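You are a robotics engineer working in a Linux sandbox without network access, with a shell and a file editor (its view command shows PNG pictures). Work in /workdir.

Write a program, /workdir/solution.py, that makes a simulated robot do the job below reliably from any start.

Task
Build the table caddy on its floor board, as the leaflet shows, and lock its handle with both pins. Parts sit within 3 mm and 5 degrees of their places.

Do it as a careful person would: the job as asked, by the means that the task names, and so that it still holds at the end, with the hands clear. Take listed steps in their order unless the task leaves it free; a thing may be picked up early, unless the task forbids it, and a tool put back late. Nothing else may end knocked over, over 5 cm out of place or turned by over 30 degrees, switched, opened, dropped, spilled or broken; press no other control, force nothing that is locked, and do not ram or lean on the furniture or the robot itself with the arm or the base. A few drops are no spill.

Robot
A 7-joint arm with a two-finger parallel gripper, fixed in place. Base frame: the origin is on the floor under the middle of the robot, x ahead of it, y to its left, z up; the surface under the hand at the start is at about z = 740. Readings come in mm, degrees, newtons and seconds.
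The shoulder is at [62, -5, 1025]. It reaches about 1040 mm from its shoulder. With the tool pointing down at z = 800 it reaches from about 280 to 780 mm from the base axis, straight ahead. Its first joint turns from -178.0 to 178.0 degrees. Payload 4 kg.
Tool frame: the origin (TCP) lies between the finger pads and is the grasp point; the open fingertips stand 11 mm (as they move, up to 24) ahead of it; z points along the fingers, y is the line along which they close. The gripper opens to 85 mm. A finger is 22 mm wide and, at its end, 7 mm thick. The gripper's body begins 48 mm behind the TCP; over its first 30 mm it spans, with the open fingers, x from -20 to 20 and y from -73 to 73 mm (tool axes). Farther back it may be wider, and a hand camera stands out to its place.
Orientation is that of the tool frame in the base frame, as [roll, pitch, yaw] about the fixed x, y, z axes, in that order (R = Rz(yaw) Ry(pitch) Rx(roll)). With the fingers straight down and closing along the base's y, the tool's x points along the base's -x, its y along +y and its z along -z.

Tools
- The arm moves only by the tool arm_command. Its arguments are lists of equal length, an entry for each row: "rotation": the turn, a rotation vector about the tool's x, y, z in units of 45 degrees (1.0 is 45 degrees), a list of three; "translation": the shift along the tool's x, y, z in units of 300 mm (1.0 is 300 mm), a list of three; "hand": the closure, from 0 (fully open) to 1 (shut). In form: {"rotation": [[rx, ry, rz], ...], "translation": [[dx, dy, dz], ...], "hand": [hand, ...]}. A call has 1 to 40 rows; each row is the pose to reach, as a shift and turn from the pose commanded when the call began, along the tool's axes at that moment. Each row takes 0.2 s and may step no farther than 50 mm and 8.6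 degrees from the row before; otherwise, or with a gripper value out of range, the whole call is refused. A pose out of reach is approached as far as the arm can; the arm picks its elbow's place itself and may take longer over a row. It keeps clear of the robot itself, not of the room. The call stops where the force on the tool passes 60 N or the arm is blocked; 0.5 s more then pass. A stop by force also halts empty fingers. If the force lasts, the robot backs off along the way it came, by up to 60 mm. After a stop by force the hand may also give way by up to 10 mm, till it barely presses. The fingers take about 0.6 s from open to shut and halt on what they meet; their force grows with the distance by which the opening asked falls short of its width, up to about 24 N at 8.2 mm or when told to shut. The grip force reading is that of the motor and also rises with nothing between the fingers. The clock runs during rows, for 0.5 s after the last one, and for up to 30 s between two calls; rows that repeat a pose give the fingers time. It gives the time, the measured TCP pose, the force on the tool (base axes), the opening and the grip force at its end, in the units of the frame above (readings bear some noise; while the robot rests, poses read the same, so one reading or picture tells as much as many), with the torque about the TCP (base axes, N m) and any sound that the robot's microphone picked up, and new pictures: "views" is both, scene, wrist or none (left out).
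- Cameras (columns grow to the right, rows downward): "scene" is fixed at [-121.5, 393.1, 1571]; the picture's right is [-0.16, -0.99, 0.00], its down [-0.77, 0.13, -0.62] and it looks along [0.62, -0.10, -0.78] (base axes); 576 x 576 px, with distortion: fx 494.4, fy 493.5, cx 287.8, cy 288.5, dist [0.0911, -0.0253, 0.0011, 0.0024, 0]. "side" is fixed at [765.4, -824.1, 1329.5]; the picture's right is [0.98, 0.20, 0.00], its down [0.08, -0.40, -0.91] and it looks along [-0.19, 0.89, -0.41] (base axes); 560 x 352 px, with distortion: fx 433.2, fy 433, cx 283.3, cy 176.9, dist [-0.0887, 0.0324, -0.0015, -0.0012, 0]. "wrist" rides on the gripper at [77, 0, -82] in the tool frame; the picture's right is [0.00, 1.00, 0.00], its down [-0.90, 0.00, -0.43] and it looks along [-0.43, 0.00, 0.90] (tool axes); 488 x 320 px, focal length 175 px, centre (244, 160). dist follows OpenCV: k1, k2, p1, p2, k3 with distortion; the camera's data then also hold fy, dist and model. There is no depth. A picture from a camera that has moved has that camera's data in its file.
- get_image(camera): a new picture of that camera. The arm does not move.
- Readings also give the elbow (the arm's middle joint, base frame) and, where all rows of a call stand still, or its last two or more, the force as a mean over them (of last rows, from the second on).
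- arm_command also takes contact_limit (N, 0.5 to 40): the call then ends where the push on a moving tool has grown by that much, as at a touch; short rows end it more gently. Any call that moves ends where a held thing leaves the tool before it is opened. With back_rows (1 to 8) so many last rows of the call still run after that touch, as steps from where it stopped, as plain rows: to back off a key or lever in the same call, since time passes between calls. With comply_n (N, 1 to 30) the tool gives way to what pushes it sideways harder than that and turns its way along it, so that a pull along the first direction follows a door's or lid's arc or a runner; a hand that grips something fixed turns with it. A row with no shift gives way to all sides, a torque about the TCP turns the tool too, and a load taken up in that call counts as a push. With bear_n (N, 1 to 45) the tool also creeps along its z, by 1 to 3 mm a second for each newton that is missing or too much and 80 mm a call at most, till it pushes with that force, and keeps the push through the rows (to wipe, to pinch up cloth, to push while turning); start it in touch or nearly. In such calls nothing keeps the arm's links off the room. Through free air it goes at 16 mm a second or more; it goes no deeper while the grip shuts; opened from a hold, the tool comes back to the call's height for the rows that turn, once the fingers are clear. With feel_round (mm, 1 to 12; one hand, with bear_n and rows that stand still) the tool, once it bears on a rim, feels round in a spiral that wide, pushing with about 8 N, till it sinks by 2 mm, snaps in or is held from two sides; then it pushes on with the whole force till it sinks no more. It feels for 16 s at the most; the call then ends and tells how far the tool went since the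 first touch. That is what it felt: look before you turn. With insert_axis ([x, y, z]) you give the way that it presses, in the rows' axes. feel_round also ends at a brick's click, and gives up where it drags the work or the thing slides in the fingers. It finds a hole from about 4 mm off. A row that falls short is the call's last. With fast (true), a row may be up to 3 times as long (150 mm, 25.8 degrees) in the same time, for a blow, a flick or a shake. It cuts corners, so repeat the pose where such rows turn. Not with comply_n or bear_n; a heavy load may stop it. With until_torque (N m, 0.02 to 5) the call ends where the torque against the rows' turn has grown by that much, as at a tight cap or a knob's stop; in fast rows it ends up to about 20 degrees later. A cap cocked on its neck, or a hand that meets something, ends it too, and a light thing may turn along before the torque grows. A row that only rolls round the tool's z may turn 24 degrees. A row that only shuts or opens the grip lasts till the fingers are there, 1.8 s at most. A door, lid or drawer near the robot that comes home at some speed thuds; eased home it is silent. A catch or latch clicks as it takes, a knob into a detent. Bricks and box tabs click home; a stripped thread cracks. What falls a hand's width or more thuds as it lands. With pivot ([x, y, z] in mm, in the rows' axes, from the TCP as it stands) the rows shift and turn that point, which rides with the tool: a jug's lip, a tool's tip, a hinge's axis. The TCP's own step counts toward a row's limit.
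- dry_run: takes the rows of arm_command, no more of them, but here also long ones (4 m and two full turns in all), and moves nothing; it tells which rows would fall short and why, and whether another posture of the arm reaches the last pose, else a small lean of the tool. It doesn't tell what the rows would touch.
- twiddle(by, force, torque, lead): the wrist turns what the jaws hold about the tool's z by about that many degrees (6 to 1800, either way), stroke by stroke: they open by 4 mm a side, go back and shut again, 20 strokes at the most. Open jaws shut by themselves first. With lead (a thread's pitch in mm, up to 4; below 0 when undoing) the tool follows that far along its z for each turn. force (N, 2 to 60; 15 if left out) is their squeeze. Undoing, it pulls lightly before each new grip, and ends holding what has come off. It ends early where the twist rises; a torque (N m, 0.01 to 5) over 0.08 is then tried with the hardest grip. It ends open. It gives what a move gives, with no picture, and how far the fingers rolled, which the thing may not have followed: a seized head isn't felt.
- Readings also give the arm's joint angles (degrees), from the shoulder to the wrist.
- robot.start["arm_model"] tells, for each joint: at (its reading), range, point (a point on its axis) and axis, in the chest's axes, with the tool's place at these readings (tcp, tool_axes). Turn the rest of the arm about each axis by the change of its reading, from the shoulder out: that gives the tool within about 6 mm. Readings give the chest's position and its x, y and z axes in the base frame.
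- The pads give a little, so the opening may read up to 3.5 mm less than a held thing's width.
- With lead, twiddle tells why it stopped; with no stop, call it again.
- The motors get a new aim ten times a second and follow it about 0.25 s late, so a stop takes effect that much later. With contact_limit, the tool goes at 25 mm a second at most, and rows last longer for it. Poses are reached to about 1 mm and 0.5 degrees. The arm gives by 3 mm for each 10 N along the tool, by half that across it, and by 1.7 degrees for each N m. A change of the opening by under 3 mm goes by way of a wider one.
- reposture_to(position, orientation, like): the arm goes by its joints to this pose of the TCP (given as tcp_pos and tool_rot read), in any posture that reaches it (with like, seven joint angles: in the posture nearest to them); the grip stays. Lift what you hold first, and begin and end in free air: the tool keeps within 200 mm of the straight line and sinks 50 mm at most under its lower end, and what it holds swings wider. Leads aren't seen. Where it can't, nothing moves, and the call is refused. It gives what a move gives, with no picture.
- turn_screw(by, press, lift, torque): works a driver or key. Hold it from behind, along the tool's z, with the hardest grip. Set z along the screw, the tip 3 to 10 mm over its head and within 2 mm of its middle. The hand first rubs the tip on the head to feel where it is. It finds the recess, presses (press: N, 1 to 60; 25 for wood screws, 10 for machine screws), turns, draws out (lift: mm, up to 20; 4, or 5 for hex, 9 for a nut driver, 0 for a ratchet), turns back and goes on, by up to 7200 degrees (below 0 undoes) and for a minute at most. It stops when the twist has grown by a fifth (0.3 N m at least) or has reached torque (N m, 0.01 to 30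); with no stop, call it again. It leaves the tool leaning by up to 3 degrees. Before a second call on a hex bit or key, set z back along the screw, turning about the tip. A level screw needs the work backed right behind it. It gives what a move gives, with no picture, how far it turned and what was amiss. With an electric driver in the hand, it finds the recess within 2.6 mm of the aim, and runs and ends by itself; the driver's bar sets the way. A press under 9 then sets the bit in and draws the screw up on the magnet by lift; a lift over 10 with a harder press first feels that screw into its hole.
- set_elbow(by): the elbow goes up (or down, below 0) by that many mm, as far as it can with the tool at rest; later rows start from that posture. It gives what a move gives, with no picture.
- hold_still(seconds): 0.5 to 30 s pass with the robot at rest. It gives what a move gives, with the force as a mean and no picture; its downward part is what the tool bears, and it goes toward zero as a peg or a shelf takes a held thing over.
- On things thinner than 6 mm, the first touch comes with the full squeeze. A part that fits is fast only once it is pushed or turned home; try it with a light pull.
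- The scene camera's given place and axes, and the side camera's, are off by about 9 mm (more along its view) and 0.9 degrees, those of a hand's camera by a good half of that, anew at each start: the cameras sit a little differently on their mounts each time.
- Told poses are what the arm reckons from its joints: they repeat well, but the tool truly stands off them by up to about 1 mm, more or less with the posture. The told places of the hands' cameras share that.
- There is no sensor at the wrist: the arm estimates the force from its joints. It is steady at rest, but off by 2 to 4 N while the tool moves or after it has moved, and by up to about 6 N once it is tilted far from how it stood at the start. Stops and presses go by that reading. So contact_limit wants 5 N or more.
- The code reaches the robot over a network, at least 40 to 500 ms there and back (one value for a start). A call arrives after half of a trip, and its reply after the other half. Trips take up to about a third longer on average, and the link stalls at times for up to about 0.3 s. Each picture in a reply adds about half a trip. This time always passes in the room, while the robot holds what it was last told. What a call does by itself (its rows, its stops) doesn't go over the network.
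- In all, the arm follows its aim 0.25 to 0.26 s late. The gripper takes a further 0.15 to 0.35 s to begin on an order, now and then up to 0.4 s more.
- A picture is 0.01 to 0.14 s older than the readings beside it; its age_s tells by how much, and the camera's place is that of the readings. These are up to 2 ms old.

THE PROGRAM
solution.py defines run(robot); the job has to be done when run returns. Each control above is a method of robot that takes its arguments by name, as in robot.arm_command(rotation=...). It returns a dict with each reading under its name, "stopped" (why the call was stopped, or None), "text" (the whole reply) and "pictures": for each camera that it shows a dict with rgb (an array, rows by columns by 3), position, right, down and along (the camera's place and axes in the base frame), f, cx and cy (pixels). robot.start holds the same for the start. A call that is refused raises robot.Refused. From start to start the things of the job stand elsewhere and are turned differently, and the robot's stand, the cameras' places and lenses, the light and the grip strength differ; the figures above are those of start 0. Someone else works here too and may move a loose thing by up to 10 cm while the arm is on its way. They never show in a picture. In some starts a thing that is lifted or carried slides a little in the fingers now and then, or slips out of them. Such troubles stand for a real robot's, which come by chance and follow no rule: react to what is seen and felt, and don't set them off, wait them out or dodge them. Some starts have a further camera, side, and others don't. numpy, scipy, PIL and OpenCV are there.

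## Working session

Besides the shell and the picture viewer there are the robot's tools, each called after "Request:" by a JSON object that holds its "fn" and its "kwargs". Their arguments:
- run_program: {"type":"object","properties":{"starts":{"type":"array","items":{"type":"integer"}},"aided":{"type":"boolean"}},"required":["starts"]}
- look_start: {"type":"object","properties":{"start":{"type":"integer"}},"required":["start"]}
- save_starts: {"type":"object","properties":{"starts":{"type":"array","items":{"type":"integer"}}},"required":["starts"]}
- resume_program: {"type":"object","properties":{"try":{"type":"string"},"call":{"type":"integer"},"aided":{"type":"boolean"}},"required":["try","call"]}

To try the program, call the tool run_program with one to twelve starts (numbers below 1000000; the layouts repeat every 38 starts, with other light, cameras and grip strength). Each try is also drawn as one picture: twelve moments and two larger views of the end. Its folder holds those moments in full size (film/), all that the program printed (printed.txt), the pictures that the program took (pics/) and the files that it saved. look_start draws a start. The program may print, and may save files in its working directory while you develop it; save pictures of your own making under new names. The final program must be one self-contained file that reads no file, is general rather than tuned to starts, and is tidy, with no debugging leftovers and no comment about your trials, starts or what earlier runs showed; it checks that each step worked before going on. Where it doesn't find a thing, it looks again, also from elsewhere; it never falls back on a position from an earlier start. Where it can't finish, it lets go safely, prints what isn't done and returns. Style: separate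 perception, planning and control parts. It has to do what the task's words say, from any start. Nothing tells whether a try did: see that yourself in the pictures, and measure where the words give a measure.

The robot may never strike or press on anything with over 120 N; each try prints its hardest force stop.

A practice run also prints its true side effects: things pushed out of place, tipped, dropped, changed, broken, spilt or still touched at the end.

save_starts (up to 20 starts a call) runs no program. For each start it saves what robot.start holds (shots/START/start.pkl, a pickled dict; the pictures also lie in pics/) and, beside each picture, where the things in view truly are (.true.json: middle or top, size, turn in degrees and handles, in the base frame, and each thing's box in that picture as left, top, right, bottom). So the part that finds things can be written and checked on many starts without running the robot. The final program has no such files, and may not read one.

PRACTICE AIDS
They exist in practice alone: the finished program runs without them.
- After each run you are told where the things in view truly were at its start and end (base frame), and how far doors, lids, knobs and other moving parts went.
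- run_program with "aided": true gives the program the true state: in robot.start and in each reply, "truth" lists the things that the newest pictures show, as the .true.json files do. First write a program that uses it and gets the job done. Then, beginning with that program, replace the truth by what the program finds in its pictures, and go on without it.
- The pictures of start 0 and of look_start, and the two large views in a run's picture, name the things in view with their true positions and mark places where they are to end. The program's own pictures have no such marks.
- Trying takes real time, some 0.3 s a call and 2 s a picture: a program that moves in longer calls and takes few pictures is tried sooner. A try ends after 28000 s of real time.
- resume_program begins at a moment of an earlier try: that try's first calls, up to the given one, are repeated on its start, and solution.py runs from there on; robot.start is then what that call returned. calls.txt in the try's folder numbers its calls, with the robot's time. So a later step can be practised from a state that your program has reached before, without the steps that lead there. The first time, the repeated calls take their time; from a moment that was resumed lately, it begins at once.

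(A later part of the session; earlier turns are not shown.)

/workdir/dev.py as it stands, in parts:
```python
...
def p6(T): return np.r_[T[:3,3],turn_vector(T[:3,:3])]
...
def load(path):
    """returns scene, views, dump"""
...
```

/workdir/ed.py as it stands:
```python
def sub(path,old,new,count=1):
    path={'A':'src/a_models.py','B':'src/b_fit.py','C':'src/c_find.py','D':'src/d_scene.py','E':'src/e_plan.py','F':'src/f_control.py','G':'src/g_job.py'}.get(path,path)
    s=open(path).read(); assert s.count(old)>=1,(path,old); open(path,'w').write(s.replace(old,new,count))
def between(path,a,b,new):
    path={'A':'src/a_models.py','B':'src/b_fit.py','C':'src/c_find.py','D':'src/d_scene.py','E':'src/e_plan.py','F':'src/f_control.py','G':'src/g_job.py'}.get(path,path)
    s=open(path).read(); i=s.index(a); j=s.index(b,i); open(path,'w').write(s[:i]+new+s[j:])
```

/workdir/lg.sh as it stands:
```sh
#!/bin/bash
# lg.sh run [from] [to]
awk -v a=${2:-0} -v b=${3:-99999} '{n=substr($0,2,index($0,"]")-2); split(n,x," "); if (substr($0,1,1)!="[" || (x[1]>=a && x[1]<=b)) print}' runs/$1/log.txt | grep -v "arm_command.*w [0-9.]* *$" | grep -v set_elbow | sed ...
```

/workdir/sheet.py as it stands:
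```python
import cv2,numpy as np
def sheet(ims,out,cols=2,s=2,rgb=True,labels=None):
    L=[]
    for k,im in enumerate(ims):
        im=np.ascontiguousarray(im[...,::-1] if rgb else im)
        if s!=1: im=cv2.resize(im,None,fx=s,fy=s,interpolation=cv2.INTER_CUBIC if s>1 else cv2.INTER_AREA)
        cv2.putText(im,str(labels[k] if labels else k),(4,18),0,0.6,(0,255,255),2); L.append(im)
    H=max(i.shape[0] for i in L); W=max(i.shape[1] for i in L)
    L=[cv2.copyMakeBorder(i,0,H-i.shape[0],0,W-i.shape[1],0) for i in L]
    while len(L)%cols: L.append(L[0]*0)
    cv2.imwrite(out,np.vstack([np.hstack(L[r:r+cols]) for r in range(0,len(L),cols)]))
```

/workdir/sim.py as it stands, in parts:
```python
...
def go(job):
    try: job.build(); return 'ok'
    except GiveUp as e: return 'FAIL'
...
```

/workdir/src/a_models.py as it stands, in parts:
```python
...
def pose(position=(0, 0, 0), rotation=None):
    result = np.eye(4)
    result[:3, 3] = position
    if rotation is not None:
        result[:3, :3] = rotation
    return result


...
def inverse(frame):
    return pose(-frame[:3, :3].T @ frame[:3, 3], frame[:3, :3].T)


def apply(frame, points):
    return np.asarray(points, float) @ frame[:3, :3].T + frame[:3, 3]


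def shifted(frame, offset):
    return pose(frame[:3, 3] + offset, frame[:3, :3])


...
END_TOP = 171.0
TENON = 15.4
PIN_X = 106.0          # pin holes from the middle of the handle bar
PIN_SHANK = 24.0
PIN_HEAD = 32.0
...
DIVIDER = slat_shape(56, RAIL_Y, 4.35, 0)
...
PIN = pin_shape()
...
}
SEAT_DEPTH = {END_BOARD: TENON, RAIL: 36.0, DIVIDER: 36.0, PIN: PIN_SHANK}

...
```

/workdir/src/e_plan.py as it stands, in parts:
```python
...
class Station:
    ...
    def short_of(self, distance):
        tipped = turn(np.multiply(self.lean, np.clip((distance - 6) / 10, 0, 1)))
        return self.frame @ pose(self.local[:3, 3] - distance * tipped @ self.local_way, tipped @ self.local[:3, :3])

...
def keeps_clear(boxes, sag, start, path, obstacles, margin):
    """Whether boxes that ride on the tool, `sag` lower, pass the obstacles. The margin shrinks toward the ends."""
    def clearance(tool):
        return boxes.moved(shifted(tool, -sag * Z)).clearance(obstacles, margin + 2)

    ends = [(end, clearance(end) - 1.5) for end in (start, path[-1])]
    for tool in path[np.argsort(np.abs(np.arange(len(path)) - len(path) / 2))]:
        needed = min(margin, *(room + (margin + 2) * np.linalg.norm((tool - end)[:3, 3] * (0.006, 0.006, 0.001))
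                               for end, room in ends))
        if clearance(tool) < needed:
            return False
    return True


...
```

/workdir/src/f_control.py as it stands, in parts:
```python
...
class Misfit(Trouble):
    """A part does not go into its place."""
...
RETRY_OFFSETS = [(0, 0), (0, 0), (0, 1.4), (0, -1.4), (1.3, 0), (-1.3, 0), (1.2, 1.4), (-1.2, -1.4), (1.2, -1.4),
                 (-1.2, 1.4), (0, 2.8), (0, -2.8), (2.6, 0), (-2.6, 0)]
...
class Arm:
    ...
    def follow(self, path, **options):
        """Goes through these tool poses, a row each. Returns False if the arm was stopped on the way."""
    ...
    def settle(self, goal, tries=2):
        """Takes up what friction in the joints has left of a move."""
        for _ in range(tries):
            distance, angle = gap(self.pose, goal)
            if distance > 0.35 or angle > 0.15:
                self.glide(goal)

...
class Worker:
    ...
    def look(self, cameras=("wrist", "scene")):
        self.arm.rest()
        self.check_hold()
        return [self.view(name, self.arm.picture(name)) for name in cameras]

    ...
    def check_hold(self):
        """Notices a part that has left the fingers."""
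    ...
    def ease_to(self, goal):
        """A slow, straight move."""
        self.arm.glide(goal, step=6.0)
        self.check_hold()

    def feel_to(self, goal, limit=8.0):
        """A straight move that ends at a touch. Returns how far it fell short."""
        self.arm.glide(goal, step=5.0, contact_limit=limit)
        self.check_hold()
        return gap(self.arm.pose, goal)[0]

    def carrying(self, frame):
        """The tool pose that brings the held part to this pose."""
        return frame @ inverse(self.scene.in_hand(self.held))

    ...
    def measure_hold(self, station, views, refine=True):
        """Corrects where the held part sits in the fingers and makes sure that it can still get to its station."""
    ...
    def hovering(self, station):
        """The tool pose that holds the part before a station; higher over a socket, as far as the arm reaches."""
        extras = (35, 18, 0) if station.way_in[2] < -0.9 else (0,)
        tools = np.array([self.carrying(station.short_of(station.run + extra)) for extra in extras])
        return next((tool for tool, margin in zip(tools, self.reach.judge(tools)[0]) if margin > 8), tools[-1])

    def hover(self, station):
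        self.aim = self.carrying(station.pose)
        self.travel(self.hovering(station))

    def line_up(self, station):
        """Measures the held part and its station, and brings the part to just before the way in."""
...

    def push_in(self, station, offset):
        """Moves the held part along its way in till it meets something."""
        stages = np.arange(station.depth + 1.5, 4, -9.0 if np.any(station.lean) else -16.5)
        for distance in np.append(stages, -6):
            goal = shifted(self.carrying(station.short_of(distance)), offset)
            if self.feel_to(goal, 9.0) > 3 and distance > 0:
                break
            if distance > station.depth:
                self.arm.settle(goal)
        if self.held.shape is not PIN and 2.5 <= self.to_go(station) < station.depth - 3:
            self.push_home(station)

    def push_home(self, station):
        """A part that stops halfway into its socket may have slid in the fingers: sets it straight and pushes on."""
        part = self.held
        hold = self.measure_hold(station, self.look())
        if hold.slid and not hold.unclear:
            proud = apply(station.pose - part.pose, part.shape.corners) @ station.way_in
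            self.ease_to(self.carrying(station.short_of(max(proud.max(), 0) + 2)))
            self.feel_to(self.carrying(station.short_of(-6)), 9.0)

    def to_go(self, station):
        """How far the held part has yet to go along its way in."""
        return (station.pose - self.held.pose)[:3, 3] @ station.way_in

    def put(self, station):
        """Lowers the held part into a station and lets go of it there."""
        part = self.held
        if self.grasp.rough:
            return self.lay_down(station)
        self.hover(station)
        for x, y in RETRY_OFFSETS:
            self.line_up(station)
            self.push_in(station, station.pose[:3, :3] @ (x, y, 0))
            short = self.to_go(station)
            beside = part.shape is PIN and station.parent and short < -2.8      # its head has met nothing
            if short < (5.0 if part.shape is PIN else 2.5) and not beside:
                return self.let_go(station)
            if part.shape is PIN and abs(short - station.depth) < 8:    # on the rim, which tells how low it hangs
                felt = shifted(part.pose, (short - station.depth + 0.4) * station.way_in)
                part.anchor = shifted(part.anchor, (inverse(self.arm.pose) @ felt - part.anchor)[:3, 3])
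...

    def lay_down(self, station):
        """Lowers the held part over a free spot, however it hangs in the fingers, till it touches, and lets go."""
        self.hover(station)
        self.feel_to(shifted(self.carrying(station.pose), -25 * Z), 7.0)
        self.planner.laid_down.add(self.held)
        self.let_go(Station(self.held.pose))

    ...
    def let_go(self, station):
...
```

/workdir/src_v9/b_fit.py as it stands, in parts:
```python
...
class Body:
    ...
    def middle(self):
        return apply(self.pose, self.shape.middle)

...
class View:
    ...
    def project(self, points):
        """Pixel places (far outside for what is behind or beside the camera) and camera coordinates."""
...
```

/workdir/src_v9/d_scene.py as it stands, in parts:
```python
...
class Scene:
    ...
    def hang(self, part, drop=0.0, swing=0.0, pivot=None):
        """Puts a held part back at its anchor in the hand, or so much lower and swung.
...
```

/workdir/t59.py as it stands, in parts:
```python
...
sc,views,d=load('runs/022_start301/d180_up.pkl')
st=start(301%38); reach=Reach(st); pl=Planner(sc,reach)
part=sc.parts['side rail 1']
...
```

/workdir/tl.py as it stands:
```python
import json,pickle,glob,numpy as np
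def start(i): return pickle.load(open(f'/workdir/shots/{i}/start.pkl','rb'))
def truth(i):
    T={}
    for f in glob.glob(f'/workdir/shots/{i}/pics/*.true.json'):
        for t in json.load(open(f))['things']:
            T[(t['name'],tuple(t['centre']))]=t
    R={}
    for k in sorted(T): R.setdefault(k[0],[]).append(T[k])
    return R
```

```bash
cd /workdir; export OMP_NUM_THREADS=1 OPENBLAS_NUM_THREADS=1; cat > e22.py <<'E'
from ed import *
sub('A','''TENON = 15.4
''','''TENON = 15.4
LAP = 18.0             # the depth of each of two notches that cross
''')
sub('A','RAIL: 36.0, DIVIDER: 36.0, PIN: PIN_SHANK}','RAIL: 2 * LAP, DIVIDER: 2 * LAP, PIN: PIN_SHANK}')
s=open('src/f_control.py').read()
a=s.index('    def push_in(self, station, offset):'); b=s.index('    def lay_down(self, station):')
s=s[:a]+'''    def push_in(self, station, offset):
        """Moves the held part along its way in till it meets something."""
        stages = np.arange(station.depth + 1.5, 4, -9.0 if np.any(station.lean) else -16.5)
        for distance in np.append(stages, -6):
            goal = shifted(self.carrying(station.short_of(distance)), offset)
            if self.feel_to(goal, 9.0) > 3 and distance > 0:
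                break
            if distance > station.depth:
                self.arm.settle(goal)
            elif distance > LAP:
                self.wiggle(station, goal)
        if self.held.shape is not PIN and 2.5 <= self.to_go(station) < station.depth - 3:
            self.push_home(station)

    def wiggle(self, station, tool):
        """Lowers a slat past the rims of the notches under it from side to side, so that neither end stays caught."""
        self.arm.follow(shifted(tool, 7 * share * station.way_in + 1.8 * np.sin(6 * np.pi * share) * station.pose[:3, 1])
                        for share in np.arange(1, 19) / 18)
        self.check_hold()

    def push_home(self, station):
        """A part that stops halfway in may have swung in the fingers. If it is past the rims, it is pushed on."""
        hold = self.measure_hold(station, self.look())
        if hold.slid and not hold.unclear and self.proud(station) < LAP - 3:
            self.set_straight(station)
            self.feel_to(self.carrying(station.short_of(-6)), 9.0)
            if self.to_go(station) >= 2.5:
                self.measure_hold(station, self.look())

    def to_go(self, station):
        """How far the held part has yet to go along its way in."""
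        return (station.pose - self.held.pose)[:3, 3] @ station.way_in

    def proud(self, station):
        """The same for that corner of it that has farthest to go."""
        return (apply(station.pose - self.held.pose, self.held.shape.corners) @ station.way_in).max()

    def set_straight(self, station):
        self.ease_to(self.carrying(station.short_of(max(self.proud(station), 0) + 2)))

    def draw_out(self, station):
        """Takes the held part back out of its socket: straight, or it would wedge and lift the caddy."""
        self.set_straight(station)
        self.ease_to(self.carrying(station.short_of(station.depth + 8)))
        self.ease_to(self.hovering(station))

    def is_home(self, station):
        """Whether the held part has gone all the way in. A pin that stops on a rim tells by that how low it hangs."""
        part, short = self.held, self.to_go(station)
        if part.shape is not PIN:
            return short < 2.5
        if station.depth and abs(short - station.depth) < 8:
            felt = shifted(part.pose, (short - station.depth + 0.4) * station.way_in)
            part.anchor = shifted(part.anchor, (inverse(self.arm.pose) @ felt - part.anchor)[:3, 3])
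            self.scene.hang(part)
        beside = station.parent and short < -2.8      # its head has met nothing
        return short < 5 and not beside

    def put(self, station):
        """Lowers the held part into a station and lets go of it there."""
        if self.grasp.rough:
            return self.lay_down(station)
        self.hover(station)
        for x, y in RETRY_OFFSETS:
            self.line_up(station)
            try:
                self.push_in(station, station.pose[:3, :3] @ (x, y, 0))
                if self.is_home(station):
                    return self.let_go(station)
            finally:
                if self.held:
                    self.draw_out(station)
        raise Misfit(f"the {self.held.name} does not go in")

'''+s[b:]
open('src/f_control.py','w').write(s)
E
python e22.py; awk 'length>120{print FILENAME": "FNR}' src/*.py; sed -i 's/Planner(sc,reach)/Planner(sc,reach,np.zeros(3))/' simdrop.py; (python sim.py "range(0,19)" > o1.txt & python sim.py "range(19,38)" > o2.txt; wait); cat o1.txt o2.txt | cut -c1-150
```

```text
src/f_control.py: 362
0 ok room 27 12s p:w16t15[12,5] p:w16t0[-9,5]
1 ok room 16 8s e:w12t38 e:w12t22 h:w16t15 p:w16t30[18,7] p:w16t0[-9,5]
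2 ok room 1 11s e:w12t8 p:w16t15[12,5] p:w16t0[9,5]
3 ok room 35 12s e:w12t8 p:w16t0[8,5] p:w16t0[-9,5]
4 ok room 10 9s e:w12t15 p:w16t15[12,5] p:w16t0[8,5]
5 ok room 26 11s e:w12t15 e:w12t8 p:w16t0[8,5] p:w16t0[-9,5]
6 ok room 14 7s e:w12t23 e:w12t23 p:w16t15[12,5] p:w16t0[-9,5]
7 ok room -5 9s e:w12t8 p:w16t0[-9,5] p:w16t0[8,5]
8 ok room 12 10s e:w12t8 h:w16t15 p:w16t0[8,5] p:w16t0[-9,5]
9 ok room 33 10s h:w16t15 p:w16t0[8,5] p:w16t0[-9,5]
10 ok room 6 10s e:w12t8 p:w16t0[-9,5] p:w16t0[8,5]
11 ok room 22 9s e:w12t23 e:w12t15 p:w16t0[-9,5] p:w16t0[-9,5]
12 ok room 8 12s p:w16t0[8,5] p:w16t0[-9,5]
13 ok room 15 9s e:w12t15 e:w12t8 p:w16t0[8,5] p:w16t0[-9,5]
14 ok room 16 10s e:w12t7 p:w16t0[-9,5] p:w16t0[-9,5]
15 ok room 19 6s e:w12t38 e:w40t22 h:w16t15 p:w16t30[18,7] p:w16t0[-9,5]
16 ok room 7 7s e:w12t45 e:w12t30 p:w16t30[18,7] p:w16t0[-9,5]
17 ok room 11 9s e:w12t23 e:w12t8 p:w16t15[-12,5] p:w16t0[8,5]
18 ok room 27 9s e:w12t23 e:w12t15 p:w16t0[8,5] p:w16t0[-9,5]
19 ok room 10 9s e:w12t30 e:w12t23 p:w16t30[18,7] p:w16t0[8,5]
20 ok room -1 8s e:w12t15 e:w12t15 p:w16t15[12,5] p:w16t0[-9,5]
21 ok room 25 11s p:w16t0[-9,5] p:w16t0[8,5]
22 ok room 26 8s e:w40t30 e:w12t23 p:w16t0[8,5] p:w16t0[8,5]
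23 ok room 11 11s p:w16t15[12,5] p:w16t0[8,5]
24 ok room 9 8s e:w40t8 p:w16t15[-12,5] p:w16t0[8,5]
25 ok room 30 9s h:w16t15 p:w16t15[12,5] p:w16t0[8,5]
26 ok room 32 10s h:w16t15 p:w16t0[8,5] p:w16t0[8,5]
27 ok room 20 6s e:w12t15 e:w12t8 h:w16t15 p:w16t15[12,5] p:w16t0[-9,5]
28 ok room 27 9s e:w12t8 e:w12t8 p:w16t0[8,5] p:w16t0[-9,5]
29 ok room -4 6s e:w12t15 e:w12t15 p:w16t15[-12,5] p:w16t0[9,5]
30 ok room 33 11s e:w12t8 e:w12t8 p:w16t0[8,5] p:w16t0[-9,5]
31 ok room 18 8s e:w12t23 e:w12t15 p:w16t30[18,7] p:w16t0[8,5]
32 ok room 11 7s e:w40t8 e:w12t15 p:w16t15[-12,5] p:w16t0[8,5]
33 ok room -1 7s e:w12t15 e:w12t8 s:w8t15 h:w16t30 p:w16t45[21,9] p:w16t0[-9,5]
34 ok room 15 6s e:w12t15 e:w12t8 p:w16t15[12,5] p:w16t0[-9,5]
35 ok room 12 9s p:w16t0[-9,5] p:w16t0[9,5]
36 ok room 40 11s e:w12t8 p:w16t0[8,5] p:w16t0[8,5]
37 ok room 16 8s e:w12t38 e:w12t23 p:w16t30[18,7] p:w16t0[8,5]
```

```bash
cd /workdir; export OMP_NUM_THREADS=1 OPENBLAS_NUM_THREADS=1; cat > e23.py <<'E'
from ed import *
sub('F','''        if station.depth and abs(short - station.depth) < 8:
            felt''','''        if short < 5:
            return not (station.parent and short < -2.8)    # else its head has met nothing
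        if abs(short - station.depth) < 8:
            felt''')
sub('F','''        beside = station.parent and short < -2.8      # its head has met nothing
        return short < 5 and not beside
''','''        return False
''')
sub('F','''        self.arm.follow(shifted(tool, 7 * share * station.way_in + 1.8 * np.sin(6 * np.pi * share) * station.pose[:3, 1])
                        for share in np.arange(1, 19) / 18)
''','''        down, across = 7 * station.way_in, 1.8 * station.pose[:3, 1]
        self.arm.follow(shifted(tool, row / 18 * down + np.sin(row * np.pi / 3) * across) for row in range(1, 19))
''')
E
python e23.py; ./lg.sh 028_start325 360 412 | cut -c1-140; echo; ./lg.sh 028_start326 520 700 | cut -c1-140 | head -40; echo; ./lg.sh 028_start330 30 60| cut -c1-140
```

```text
[365 665] taken w 15.9 [38.5 29.4 -17.2 94.3 10.4 57.3 -55.7]
[368 666] hold handle bar True 0.0 slid [-1.23 0.1 0.37 -0.02 -0.34 -0.15] wr0.89/70 sc0.93/41 err [0.7 -0. 1.4] tilt 0
[370 670] arm_command 7 [373.6 356.3 913.6] F [-1.2 -0.2 2.1] w 15.9  6 touch
[373 672] follow_up floor board True moved [0.06 0.1 0.08 0.02 -0.02 0.02] wr0.40/10 sc0.99/70 err [1.6 -0.5 -0. ] tilt 0
[379 678] follow_up floor board True moved [-0.43 0.05 -0.06 -0.02 0.13 -0.06] wr0.61/11 sc0.93/70 err [2.4 -0.3 -0.1] tilt 0
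[380 681] arm_command 5 [387.1 358. 908.5] F [-0.4 0. 1.1] w 15.9  5 touch
[383 682] follow_up floor board True moved [0.23 0.13 0.21 -0.02 -0.01 0.07] wr0.68/10 sc0.84/70 err [2.1 -0.6 0.1] tilt 0
[389 689] follow_up floor board False moved [0. 0. 0. 0. 0. 0.] wr0.18/11 sc0.79/70 err [1.9 0.1 0.1] tilt 0
[389 689] follow_up floor board False moved [0. 0. 0. 0. 0. 0.] wr0.02/11 sc0.68/70 err [6.1 0.4 0.1] tilt 0
[395 696] follow_up floor board True moved [-0.22 0.11 0.14 -0.05 -0.01 -0.13] wr0.99/10 sc0.96/70 err [1.4 -0.1 0.3] tilt 0
[401 704] follow_up handle bar True moved [0.64 0.02 2.61 0.17 -1.26 -0.09] barx -60.8 wr1.00/121 sc0.94/54 err [0.8 -0.1 1.7] tilt 4
[401 704] TROUBLE the handle bar jams in its hole
[406 709] follow_up floor board True moved [0.07 0.08 -0.28 0.01 -0.06 0.02] barx -60.6 sc1.00/70 wr0.93/41 si0.98/44 err [0.4 0.1 -0.1] til
[406 709] follow_up end kit True moved [-0.29 0.02 -0.16 0.03 -0. 0.05] barx -60.6 sc0.91/257 wr0.95/86 si0.97/60 
[406 709] TAKE handle bar w16 tip[-22. 0. -10.] tilt4
[411 716] follow_up handle bar True moved [0.28 0.45 1.8 -0.39 0.51 0.02] barx -60.9 wr0.99/135 sc0.96/50 err [0.8 -0.6 2.1] tilt 4

[524 887] taken w 15.9 [75.4 50.4 -18.8 67.5 16. 63.3 20.1]
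[524 887] PUT handle bar [-106. 0. 8. 0. 0. 90.] w16 tip[0. 8. 5.] tilt0
[525 891] DROP pin 1 [195.7 502.56 1005.18]
[526 892] arm_command 3 [201.1 510.3 1031.1] F [0.1 -1.4 -0.9] w 33.6 ['heard: thud']
[529 902] TROUBLE the pin 1 is not where it was
[529 902] SEEK pin 1 [370.01 329.72 992.22]
[539 912] find pin 1 False [369.81 329.99 988.34 -1.99 6.28 -142.49] 0.28 err [161. -198.3 248.2] tilt 90
[545 925] find pin 1 False [369.81 329.99 988.34 -1.99 6.28 -142.49] 0.28 err [161. -198.3 248.2] tilt 90
[550 934] find pin 1 False [369.81 329.99 988.34 -1.99 6.28 -142.49] 0.28 err [161. -198.3 248.2] tilt 90
[555 945] find pin 1 True [206.01 524.77 743.81 27.66 111.75 111.75] 1.00 err [-1.2 0.2 -0.2] tilt 90
[555 945] EXAMINE [207.82 528.22 743.81]
[559 956] find pin 1 True [206.17 524.81 743.82 28.01 111.51 111.51] 0.98 err [-1. 0.2 -0.2] tilt 90
[559 956] TAKE pin 2 w16 tip[0. 8. 5.] tilt1
[564 982] follow_up pin 2 True moved [-0.2 -0.31 0.12 -0.01 -0.17 -0.34] barx 0.1 wr1.00/23 sc0.96/7 err [-0.4 -1.4 0. ] tilt 0
[571 996] taken w 15.9 [72.7 56.3 -14.4 53.6 12.5 70.7 29.8]
[571 996] PUT handle bar [-106. 0. 8. 0. 0. 90.] w16 tip[0. 8. 5.] tilt0
[576 1006] hold pin 2 True 0.0 slid [-0.41 0.48 0. -0.22 0.12 -0.04] wr0.97/23 sc1.00/2 err [0.4 -1. 1.2] tilt 6
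[576 1006] follow_up handle bar True moved [0. -0.07 0.52 -0.21 -0.05 0.07] barx -0.1 wr0.94/35 sc0.98/57 err [-0.9 -0.8 -0.2] tilt 0
[580 1011] hold pin 2 True 0.0 slid [-0.41 0.48 0. -0.22 0.12 -0.04] wr0.69/24 sc1.00/2 err [0.5 -1.4 0.8] tilt 6
[580 1011] follow_up handle bar True moved [0.08 0.09 -0.05 -0. -0.01 -0.01] barx 0.2 wr1.00/34 sc1.00/56 err [-1. -0.8 -0.2] tilt 0
[587 1022] arm_command 5 [371.3 330. 939.4] F [-0.2 -1.6 0.1] w 15.9  5 touch
[587 1022] pushed: short 1.0 off [-0.57 -0.06 1.03 -0.09 0.26 0.41] [61.7 25.6 22. 95.6 -10.8 60.2 -88.5]
[592 1028] follow_up pin 2 True moved [-0.17 -0.59 0.32 0.94 -0.14 0.01] barx 0.7 wr0.78/23 sc0.93/15 err [-0.7 -1.3 -0.1] tilt 0
[592 1028] TROUBLE no way to bring the pin 1 to its place
[597 1049] follow_up floor board True moved [0.16 0.05 -0.03 0.01 0.02 -0.06] barx 0.6 sc0.95/68 wr0.92/52 si0.96/51 err [-0.8 -0.7 0. ] til
[597 1049] follow_up pin 1 True moved [-0.15 -0.01 0.39 -0.01 -0.03 0. ] barx 0.6 sc0.00/0 wr1.00/2 si1.00/18 err [-0.7 0.5 -0.2] tilt 90
[597 1049] SEEK pin 1 [208.34 528.52 743.81]
[607 1060] follow_up pin 1 True moved [-0.11 -0.03 -0.14 -0.01 0.69 0. ] barx 0.6 wr0.94/16 sc0.00/0 wr0.83/12 err [-0.7 0.4 -0.2] tilt 90
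[607 1060] EXAMINE [208.32 528.37 743.78]
[616 1074] find pin 1 True [205.7 523.89 747.08 55.92 111.46 127.38] 0.93 err [-1.5 -0.7 3.2] tilt 90
[616 1074] TROUBLE no way to bring the pin 1 to its place
[621 1100] follow_up floor board True moved [0.06 -0.15 -0.21 0.01 -0.01 0.01] barx 1.0 sc1.00/68 wr0.63/63 si0.98/49 err [-0.7 -0.5 -0.2] t
[621 1100] follow_up pin 1 True moved [-1.52 0.14 0.94 0.4 0.12 0.04] barx 1.0 sc0.00/0 wr0.78/9 si0.88/25 err [0.2 -0.5 2.6] tilt 90
[621 1100] SEEK pin 1 [209.21 527.52 746.64]
[632 1113] follow_up pin 1 True moved [0.37 -0.96 -0.38 -0.24 -0.08 0.31] barx 1.0 wr0.98/15 sc0.00/0 wr1.00/13 err [-0.6 -0.5 1.9] tilt 90
[632 1113] EXAMINE [208.39 527.52 745.94]
[644 1130] find pin 1 True [206.13 524.09 745.13 0.46 103.17 96.65] 0.97 err [-1.1 -0.5 1.3] tilt 90
[644 1130] TROUBLE no way to bring the pin 1 to its place
[649 1157] follow_up floor board True moved [-0.18 0.04 -0.16 -0. 0.01 0. ] barx 0.5 sc0.95/68 wr0.95/88 si0.96/49 err [-0.7 -0.7 -0.4] tilt
[649 1157] follow_up pin 1 True moved [-0.51 -0.09 0.36 0.08 -0.09 0.02] barx 0.5 sc0.00/0 wr1.00/2 si0.89/19 err [-0.5 -0.4 1.5] tilt 90

[34 77] follow_up end board 1 True moved [0.45 -0.08 -0.38 0.06 -0.1 -0.05] wr0.99/71 sc0.92/77 err [-1. 0.7 -1.2] tilt 0
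[41 90] taken w 11.9 [71. 36.5 8.9 73.3 -5.2 70.7 -22.2]
[41 90] PUT floor board [-95. 0. 0. -0. -0. -90.] w12 tip[0. 0. 118.] tilt0
[42 94] DROP end board 1 [403.2 312.37 964.21]
[43 96] arm_command 3 [402.3 312.2 1028.7] F [2. 2.2 1.5] w 34.3 ['heard: thud']
[44 100] arm_command 14 [478.7 195.1 970. ] F [1.2 1.2 0.2] w 0.0 ['heard: thud']
[46 104] TROUBLE the end board 1 is not where it was
[46 104] SEEK end board 1 [479.13 195.35 905.7 ]
[56 114] find end board 1 False [479.15 195.36 827.9 0. -0.02 30.3 ] 0.30 err [237.1 -353.6 60.7] tilt 0
```

```bash
cd /workdir; python summ.py 028 400 | grep "^331\|^324"; ./lg.sh 028_start331 560 900 | cut -c1-140 | head -50; echo; ./lg.sh 028_start324 425 455| cut -c1-140
```

```text
324  e. e~10. s<thud'>[115:side rail 2] s. s. d<thud'>[219:divider] d>N d[271:divider] d>N. d. hE hE[442:floor board] hE p. p. h  cpu 133.
331 R e. eH~10x3x2 s[127:side rail 1] s>N~10[166:side rail 1 has slid t]>N~10. s[196:arm did not get throug] sHx16. s~10Hx18Hx18Hx18. d~10Hx17~10~10. hE hE p<thud'>[564:pin 1]R[564:robot refused a move:]R[564:robot refused a move:]R[564:robot refused a move:]R[564:robot refused a move:]R[564:robot refused a move:]R[564:robot refused a move:]R[564:robot refused a move:]R[564:robot refused a move:]  cpu 89.3
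[560 1017] DROP pin 1 [256.22 545.37 1005.07]
[561 1019] arm_command 3 [263.2 542.1 1029.4] F [0.3 -1.4 1.4] w 34.0 ['heard: thud']
[564 1028] TROUBLE the pin 1 is not where it was
[564 1028] SEEK pin 1 [411.28 570.69 991.7 ]
[564 1028] STRAIGHTEN [58.7 47. 1.7 33.7 -1.4 89.6 0.5]
[564 1028] TROUBLE the robot refused a move: it found no way there; nothing moved
[564 1028] cpu 89.36135114999999

[425 684] hold handle bar True 0.0 slid [-0. -0.35 -0.03 0.03 -0.13 -0.21] wr0.94/56 sc0.94/88 err [0.8 0.5 -1.3] tilt 1
[430 688] follow_up floor board True moved [0.04 -0.2 0.17 -0.01 -0.11 -0.02] wr0.80/10 sc0.99/92 err [1.9 0.4 -0.4] tilt 0
[434 693] follow_up floor board True moved [0.89 -0.03 0.54 0.02 -0.24 0.12] wr0.51/3 sc0.99/92 err [2.3 0.6 0.1] tilt 0
[435 694] ENTER [0. 0. 145. 0. 0. 180.] w16 tip[38. 0. -10.] tilt0
[438 695] hold handle bar True 0.0 slid [0.09 -0.44 0.51 -0.03 -0.35 -0.16] wr0.95/75 sc0.90/85 err [1.2 1. -1.9] tilt 1
[438 695] follow_up floor board True moved [-0.35 -0.06 0.28 -0.03 -0.18 0.04] wr0.26/2 sc0.86/92 err [2.5 0.9 0.4] tilt 0
[442 698] hold handle bar True 0.0 slid [0.12 -0.3 0.49 -0.04 -0.32 -0.13] wr0.94/75 sc0.92/84 err [0.9 1.3 -0.8] tilt 1
[442 698] follow_up floor board False moved [0. 0. 0. 0. 0. 0.] wr0.00/0 sc0.71/92 err [2.5 0.9 0.4] tilt 0
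[442 698] TROUBLE the floor board is not where it was
[448 707] follow_up handle bar True moved [4.51 -0.02 -2.11 0.36 3.09 -0.4 ] barx 86.9 wr0.99/125 sc0.95/103 err [1. 1.3 -0.4] tilt 4
[448 707] SEEK floor board [414.73 440.34 747.29]
```

```bash
cd /workdir; export OMP_NUM_THREADS=1 OPENBLAS_NUM_THREADS=1; cat > t68.py <<'E'
from dev import *
sc,views,d=load('runs/028_start326/d559_find.pkl')
ims=[]
sc2,_,_=load('runs/028_start326/d592_up.pkl'); pin=sc2.parts['pin 1']
for v in views:
    if v.name=='wrist':
        c=v.project(pin.middle())[0].astype(int); im=cv2.copyMakeBorder(v.rgb,60,60,60,60,0)[c[1]:c[1]+120,c[0]:c[0]+120]; ims.append(im)
sheet(ims,'v/a.png',cols=3,s=4)
print(p6(inverse(sc2.kits['end kit'].pose)@pin.pose))
E
python t68.py
```

```text
[ 167.24   -9.69   -5.4    35.62 -105.88 -106.  ]
```

View /workdir/v/a.png

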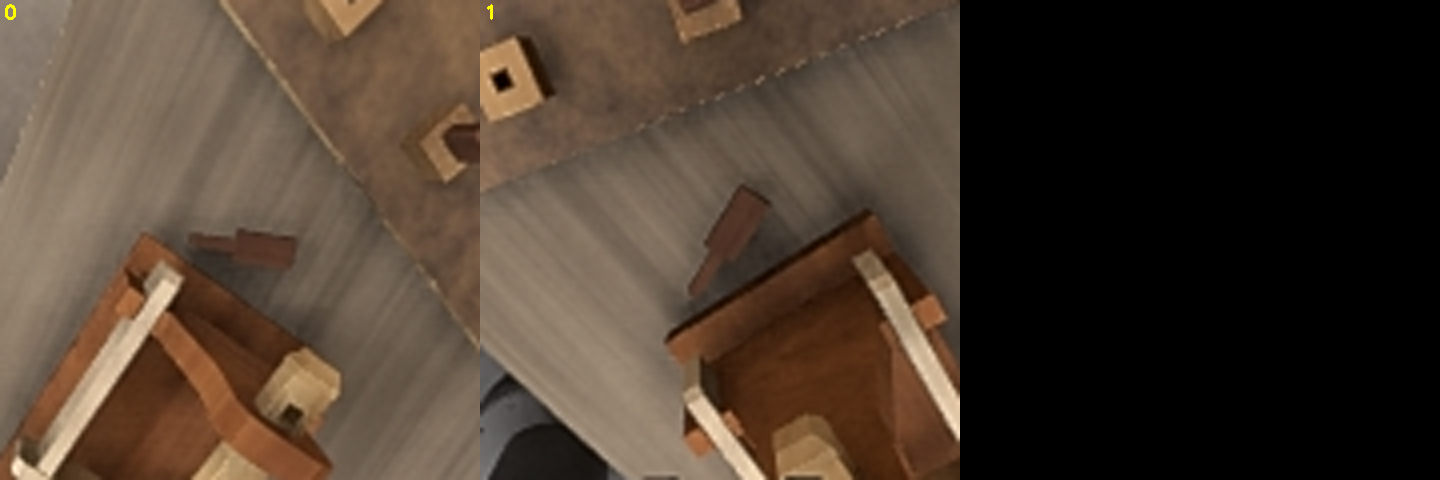

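```bash
cd /workdir && ls && wc -l src/*.py && awk 'length>120' src/*.py | head
```

```text
build.py
dev.py
drops.py
e1.py
e10.py
e11.py
e12.py
e13.py
e14.py
e15.py
e16.py
e17.py
e18.py
e19.py
e2.py
e20.py
e21.py
e22.py
e23.py
e3.py
e4.py
e5.py
e6.py
e7.py
e8.py
e9.py
ed.py
lg.sh
mkclose.py
mkprobe.py
o1.txt
o2.txt
pc.py
pics
pv.py
rect.py
runs
sheet.py
shots
sim.py
simdrop.py
solution.py
src
src_v1
src_v2
src_v3
src_v4
src_v5
src_v6
src_v7
src_v8
src_v9
start0
summ.py
t1.py
t10.py
t10b.py
t11.py
t12.py
t13.py
t14.py
t15.py
t16.py
t17.py
t18.py
t19.py
t2.py
t20.py
t21.py
t22.py
t23.py
t24.py
t25.py
t26.py
t27.py
t28.py
t29.py
t3.py
t30.py
t31.py
t32.py
t33.py
t34.py
t35.py
t36.py
t37.py
t38.py
t39.py
t4.py
t40.py
t41.py
t42.py
t43.py
t44.py
t45.py
t46.py
t47.py
t48.py
t49.py
t5.py
t50.py
t51.py
t52.py
t53.py
t54.py
t55.py
t56.py
t57.py
t58.py
t59.py
t6.py
t60.py
t61.py
t62.py
t63.py
t64.py
t65.py
t66.py
t67.py
t68.py
t7.py
t8.py
t9.py
tl.py
v
x_collect.py
x_debug.py
x_drop.py
x_fault.py
x_probe.py
x_rim.py
x_survey.py
x_up.py
   413 src/a_models.py
   269 src/b_fit.py
   247 src/c_find.py
   458 src/d_scene.py
   525 src/e_plan.py
   488 src/f_control.py
   259 src/g_job.py
  2659 total
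```

```bash
cd /workdir && cat src/g_job.py
```

```text
# ======================================================================================
# The job
# ======================================================================================

STEPS = {END_BOARD: "both end boards", RAIL: "both side rails", DIVIDER: "the divider", BAR: "the handle bar",
         PIN: "both pins"}
BALANCED_X = SLOT_X - 3     # the middle of a bar that is balanced in one end board
MOST_SETBACKS = 50
MOST_MOVES = 100


class Job(Worker):
    """The leaflet's steps, in their order."""

    def __init__(self, robot):
        super().__init__(robot)
        self.first_views = [self.view(name, picture) for name, picture in robot.start["pictures"].items()]
        self.centrings = 0

    # ---- finding things

    def survey(self):
        """Finds everything on the table and corrects the cameras' places."""
        scene, arm = self.scene, self.arm
        camera = next(view for view in self.first_views if view.name == "scene").pose
        spot = apply(camera, Z * (TABLE_Z - camera[2, 3]) / camera[2, 2])
        spot = scene.floor_guesses(self.first_views, spot, 450)[0][:3, 3]
        arm.glide(shifted(arm.pose, (LOOKOUT_Z - arm.pose[2, 3]) * Z), step=30)
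        if self.contorted():
            self.straighten_arm()
        side = np.sign(arm.joints[6])
        for scale in (1.0, 1.0, 0.85, 1.15):
            views = []
            for swing, roll, inward in ((0, 150, 0.9), (-8, 70, 1), (8, -70, 1)):
                with contextlib.suppress(Trouble):
                    beside = apply(flat(0, 0, 0, swing * side), spot) * inward * scale
                    views += self.look_from_above(beside, roll * side)
            if len(views) > len(scene.mounts):
                if scene.align_cameras(views, spot) and np.linalg.norm(scene.floor.middle() - spot) < 130:
                    break
                spot = scene.floor.middle()
            side = -side
        else:
            raise GiveUp("the floor board is nowhere to be seen")
        for body in (scene.kits["end kit"], scene.leaflet, scene.kits["rail kit"], scene.bar):
            if not scene.find(body, views, scene.floor.middle(), 520):
                body.put(scene.floor.pose)
                self.seek(body, views)
            scene.calibrate(views)
        for roll in (-140, -50, 45, 140):
            with contextlib.suppress(Trouble):
                self.travel(self.lookout(scene.floor.middle(), 900, roll * side))
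                views += self.look(["wrist"])
        scene.calibrate(views)

    # ---- what is done and what is not

    def sitter(self, shape, parent, local):
        """The part that sits in a seat, if any."""
        for part in self.scene.parts.values():
            if part.shape is shape and part.parent is parent:
                gaps = [gap(part.local @ twin, local) for twin in shape.twins]
                if any(distance < 3 and angle < 5 for distance, angle in gaps):
                    return part
        return None

    def open_seats(self, shape):
        return [seat for seat in self.scene.seats(shape) if not self.sitter(shape, *seat)]

    def spare(self, shape):
        seated = [self.sitter(shape, *seat) for seat in self.scene.seats(shape)]
        return [part for part in self.scene.parts.values() if part.shape is shape and part not in seated]

    def undone(self):
        return [shape for shape in STEPS if self.open_seats(shape)]

    def off_centre(self, limit, most_tries):
        """Whether the handle bar is to be centred once more."""
        return abs(self.scene.bar.local[0, 3]) > limit and self.centrings < most_tries

    # ---- the steps

    def fetch(self, parts, goals):
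        """Gets one of the parts into the hand, a loose one first. Returns the station that it is to be brought to."""
        choices = [[self.held]] if self.held else [[part for part in parts if (part.parent is None) is loose]
                                                   for loose in (True, False)]
        for choice in filter(None, choices):
            move = self.planner.next_move(choice, goals, self.grasp if self.held else None)
            if move:
                if not self.held:
                    self.take(*move[:2])
                return move[2]
        raise Stuck(f"no way to bring the {(self.held or parts[0]).name} to its place")

    def fit_part(self, shape):
        """Puts an end board, a slat or a pin in from above. A pin leans away from the end board till it is past it."""
        goals = [[Station(local, parent, depth=SEAT_DEPTH[shape], lean=Y * 5 * np.sign(local[0, 3]) * (shape is PIN))]
                 for parent, local in self.open_seats(shape)]
        self.put(self.fetch(self.spare(shape), goals))

    def start_handle(self):
        """Pushes the bar through one end board till it is balanced there."""
        floor, bar = self.scene.floor, self.scene.bar
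        entries = [Station(flat(-side * BALANCED_X, 0, HOLE_Z), floor, side * X, depth=134) for side in (1, -1)]
        station = self.fetch([bar], [entries])
        if station.parent is not floor:
            return self.put(station)
        self.hover(station)
        self.enter_hole(station)
        self.slide(station)
        self.let_go(station)

    def push_handle(self):
        """Takes the bar that hangs in an end board and pushes it on: through the other one, or just to the middle."""
        floor, bar = self.scene.floor, self.scene.bar
        offset, begin = bar.local[0, 3], Station(bar.local, floor)
        target = np.sign(offset) * BALANCED_X if abs(offset) > BALANCED_X + 15 else 0.0
        level = min((flat(target, 0, HOLE_Z) @ twin for twin in BAR.twins), key=lambda seat: gap(seat, bar.local)[1])
        home = Station(level, floor, -np.sign(offset) * X, depth=36, run=abs(offset - target))
        grasp = self.planner.cheapest(bar, *self.planner.taking(bar), [home])[1]
        if grasp is None:
            raise Stuck("no way to push the handle bar through")
        self.take(bar, grasp)
        self.measure_hold(home, self.look())
        if not target and abs(offset) > 55:
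            self.slide(Station(shifted(level, -45 * home.local_way), floor, home.local_way))
        if not target and abs(offset) > 25:
            try:
                self.enter_hole(home)
            except Trouble:
                if self.held:       # back to where it is balanced
                    self.ease_to(self.carrying(begin.pose))
                    self.let_go(begin)
                raise
        self.centrings += abs(offset) <= 25
        self.slide(home)
        if not target:
            self.rock(home, 9.0 if len(self.scene.family(bar)) == 1 else 2.5)
        self.let_go(home)
        if not target:
            views = self.look_from_above(floor.middle(), 80 * np.sign(self.arm.joints[6]))
            self.check_on(bar, views, bar_shifted=True)

    def next_step(self):
        """Does the next move that the leaflet asks for. Returns False if there is none."""
        bar, undone = self.scene.bar, self.undone()
        if not undone:
            return False
        if bar.parent is self.scene.floor and bar.local[2, 2] < 0:      # the face that lies on top takes the pins
            bar.put(bar.pose @ pose(rotation=turn(X * 180)), bar.parent)
        if self.held and self.held.shape is not undone[0]:
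            self.set_down()
        elif undone[0] is PIN and len(self.open_seats(PIN)) == 2 and not self.held and self.off_centre(1.3, 2):
            self.push_handle()
        elif undone[0] is not BAR:
            self.fit_part(undone[0])
        elif bar.parent is self.scene.floor:
            self.push_handle()
        else:
            self.start_handle()
        return True

    def centre_handle(self):
        """Sets the pinned bar right if the pins have drawn it aside. Returns whether it was touched."""
        if self.off_centre(1.6, 4):
            with contextlib.suppress(Stuck):
                self.push_handle()
                return True
        return False

    def inspect(self):
        """Checks each part of the caddy from above, with the hand well clear."""
        floor, side = self.scene.floor, np.sign(self.arm.joints[6])
        views = self.look_from_above(floor.middle(), 80 * side) + self.look_from_above(floor.middle(), -80 * side)
        for part in self.scene.parts.values():
            if not self.scene.confirmed(views, [part]) or part.shape is END_BOARD:
                self.check_on(part, views, bar_shifted=True)

    def recover(self, trouble):
        """Finds again whatever has moved or is lost; after other trouble, checks on everything."""
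        scene = self.scene
        if self.held is scene.bar and len(scene.bearings()):
            self.leave_threaded()
        lost = [body for body in (scene.floor, *scene.parts.values()) if body not in scene.things()]
        if isinstance(trouble, Moved):
            lost += [trouble.body] * (trouble.body not in lost)
        elif self.held and (isinstance(trouble, Stuck) or self.grasp.rough
                            or isinstance(trouble, Slipped) and self.held.shape is PIN):
            return self.get_rid_of_part()
        elif not lost:
            views = self.look_from_above(scene.floor.middle(), 60 * np.sign(self.arm.joints[6]))
            if self.held:
                if not scene.follow_hold(self.held, views).seen:
                    return self.get_rid_of_part()
                self.grasp = Grasp(self.held.shape, inverse(self.held.anchor), self.grasp.width)
            roots = {part.lineage()[-1] for part in scene.parts.values()} - {scene.hand} | {scene.floor}
            lost = [root for root in scene.things() if root in roots
                    and (not scene.follow_up(root, views, bar_shifted=True)
                         or isinstance(trouble, Stuck) and root in scene.parts.values())]
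        for body in lost:
            before = body.pose
            self.seek(body)
            if isinstance(trouble, Moved) and body is trouble.body and gap(before, body.pose)[0] < 3:
                self.planner.failures.append(self.aim)      # it has not moved, so the fault lies with that pose

    def build(self):
        trouble, setbacks = None, 0
        for _ in range(MOST_MOVES):
            try:
                if trouble:
                    self.recover(trouble)
                    trouble = None
                if not self.next_step():
                    self.inspect()
                    if not self.undone() and not self.centre_handle():
                        return
            except Trouble as setback:
                trouble, setbacks = setback, setbacks + setback.weight
                if isinstance(setback, Stuck):
                    self.planner.failures.clear()
                elif not isinstance(setback, Moved):
                    self.planner.failures.append(self.aim)
                if setbacks > MOST_SETBACKS:
                    break
        raise GiveUp(str(trouble or "the parts do not stay in their places"))

    def set_down(self):
        """Puts the held part into a holder or onto the table."""
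        rest = self.planner.cheapest(self.held, [self.grasp], np.zeros(1), self.planner.rests(self.held))[2]
        if rest is None:
            raise Stuck(f"no place to set the {self.held.name} down")
        self.put(rest)

    def get_rid_of_part(self):
        """Lays the held part down as it hangs in the fingers."""
        places = self.planner.open_places(self.held, [self.held.pose[:3, :3]])
        station = self.planner.cheapest(self.held, [self.grasp], np.zeros(1), places)[2]
        spot, ground = self.planner.free_spots(self.held, 1)[0]
        self.lay_down(station or Station(resting_pose(self.held.shape, self.held.pose[:3, :3], ground + 20, spot)))

    def stand_down(self):
        """Puts down whatever is held and takes the hand away."""
        for way in (self.set_down, self.get_rid_of_part):
            with contextlib.suppress(Trouble):
                if self.held:
                    way()
        with contextlib.suppress(Trouble):
            self.travel(self.lookout(self.arm.pose[:3, 3], LOOKOUT_Z, 0))


def run(robot):
    job = Job(robot)
    try:
        job.survey()
        job.build()
        print("The caddy is built and its handle is locked with both pins.")
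    except (GiveUp, Trouble) as reason:
        job.stand_down()
        print(f"Stopped: {reason}. Not fitted: {', '.join(STEPS[shape] for shape in job.undone()) or 'nothing'}.")
```

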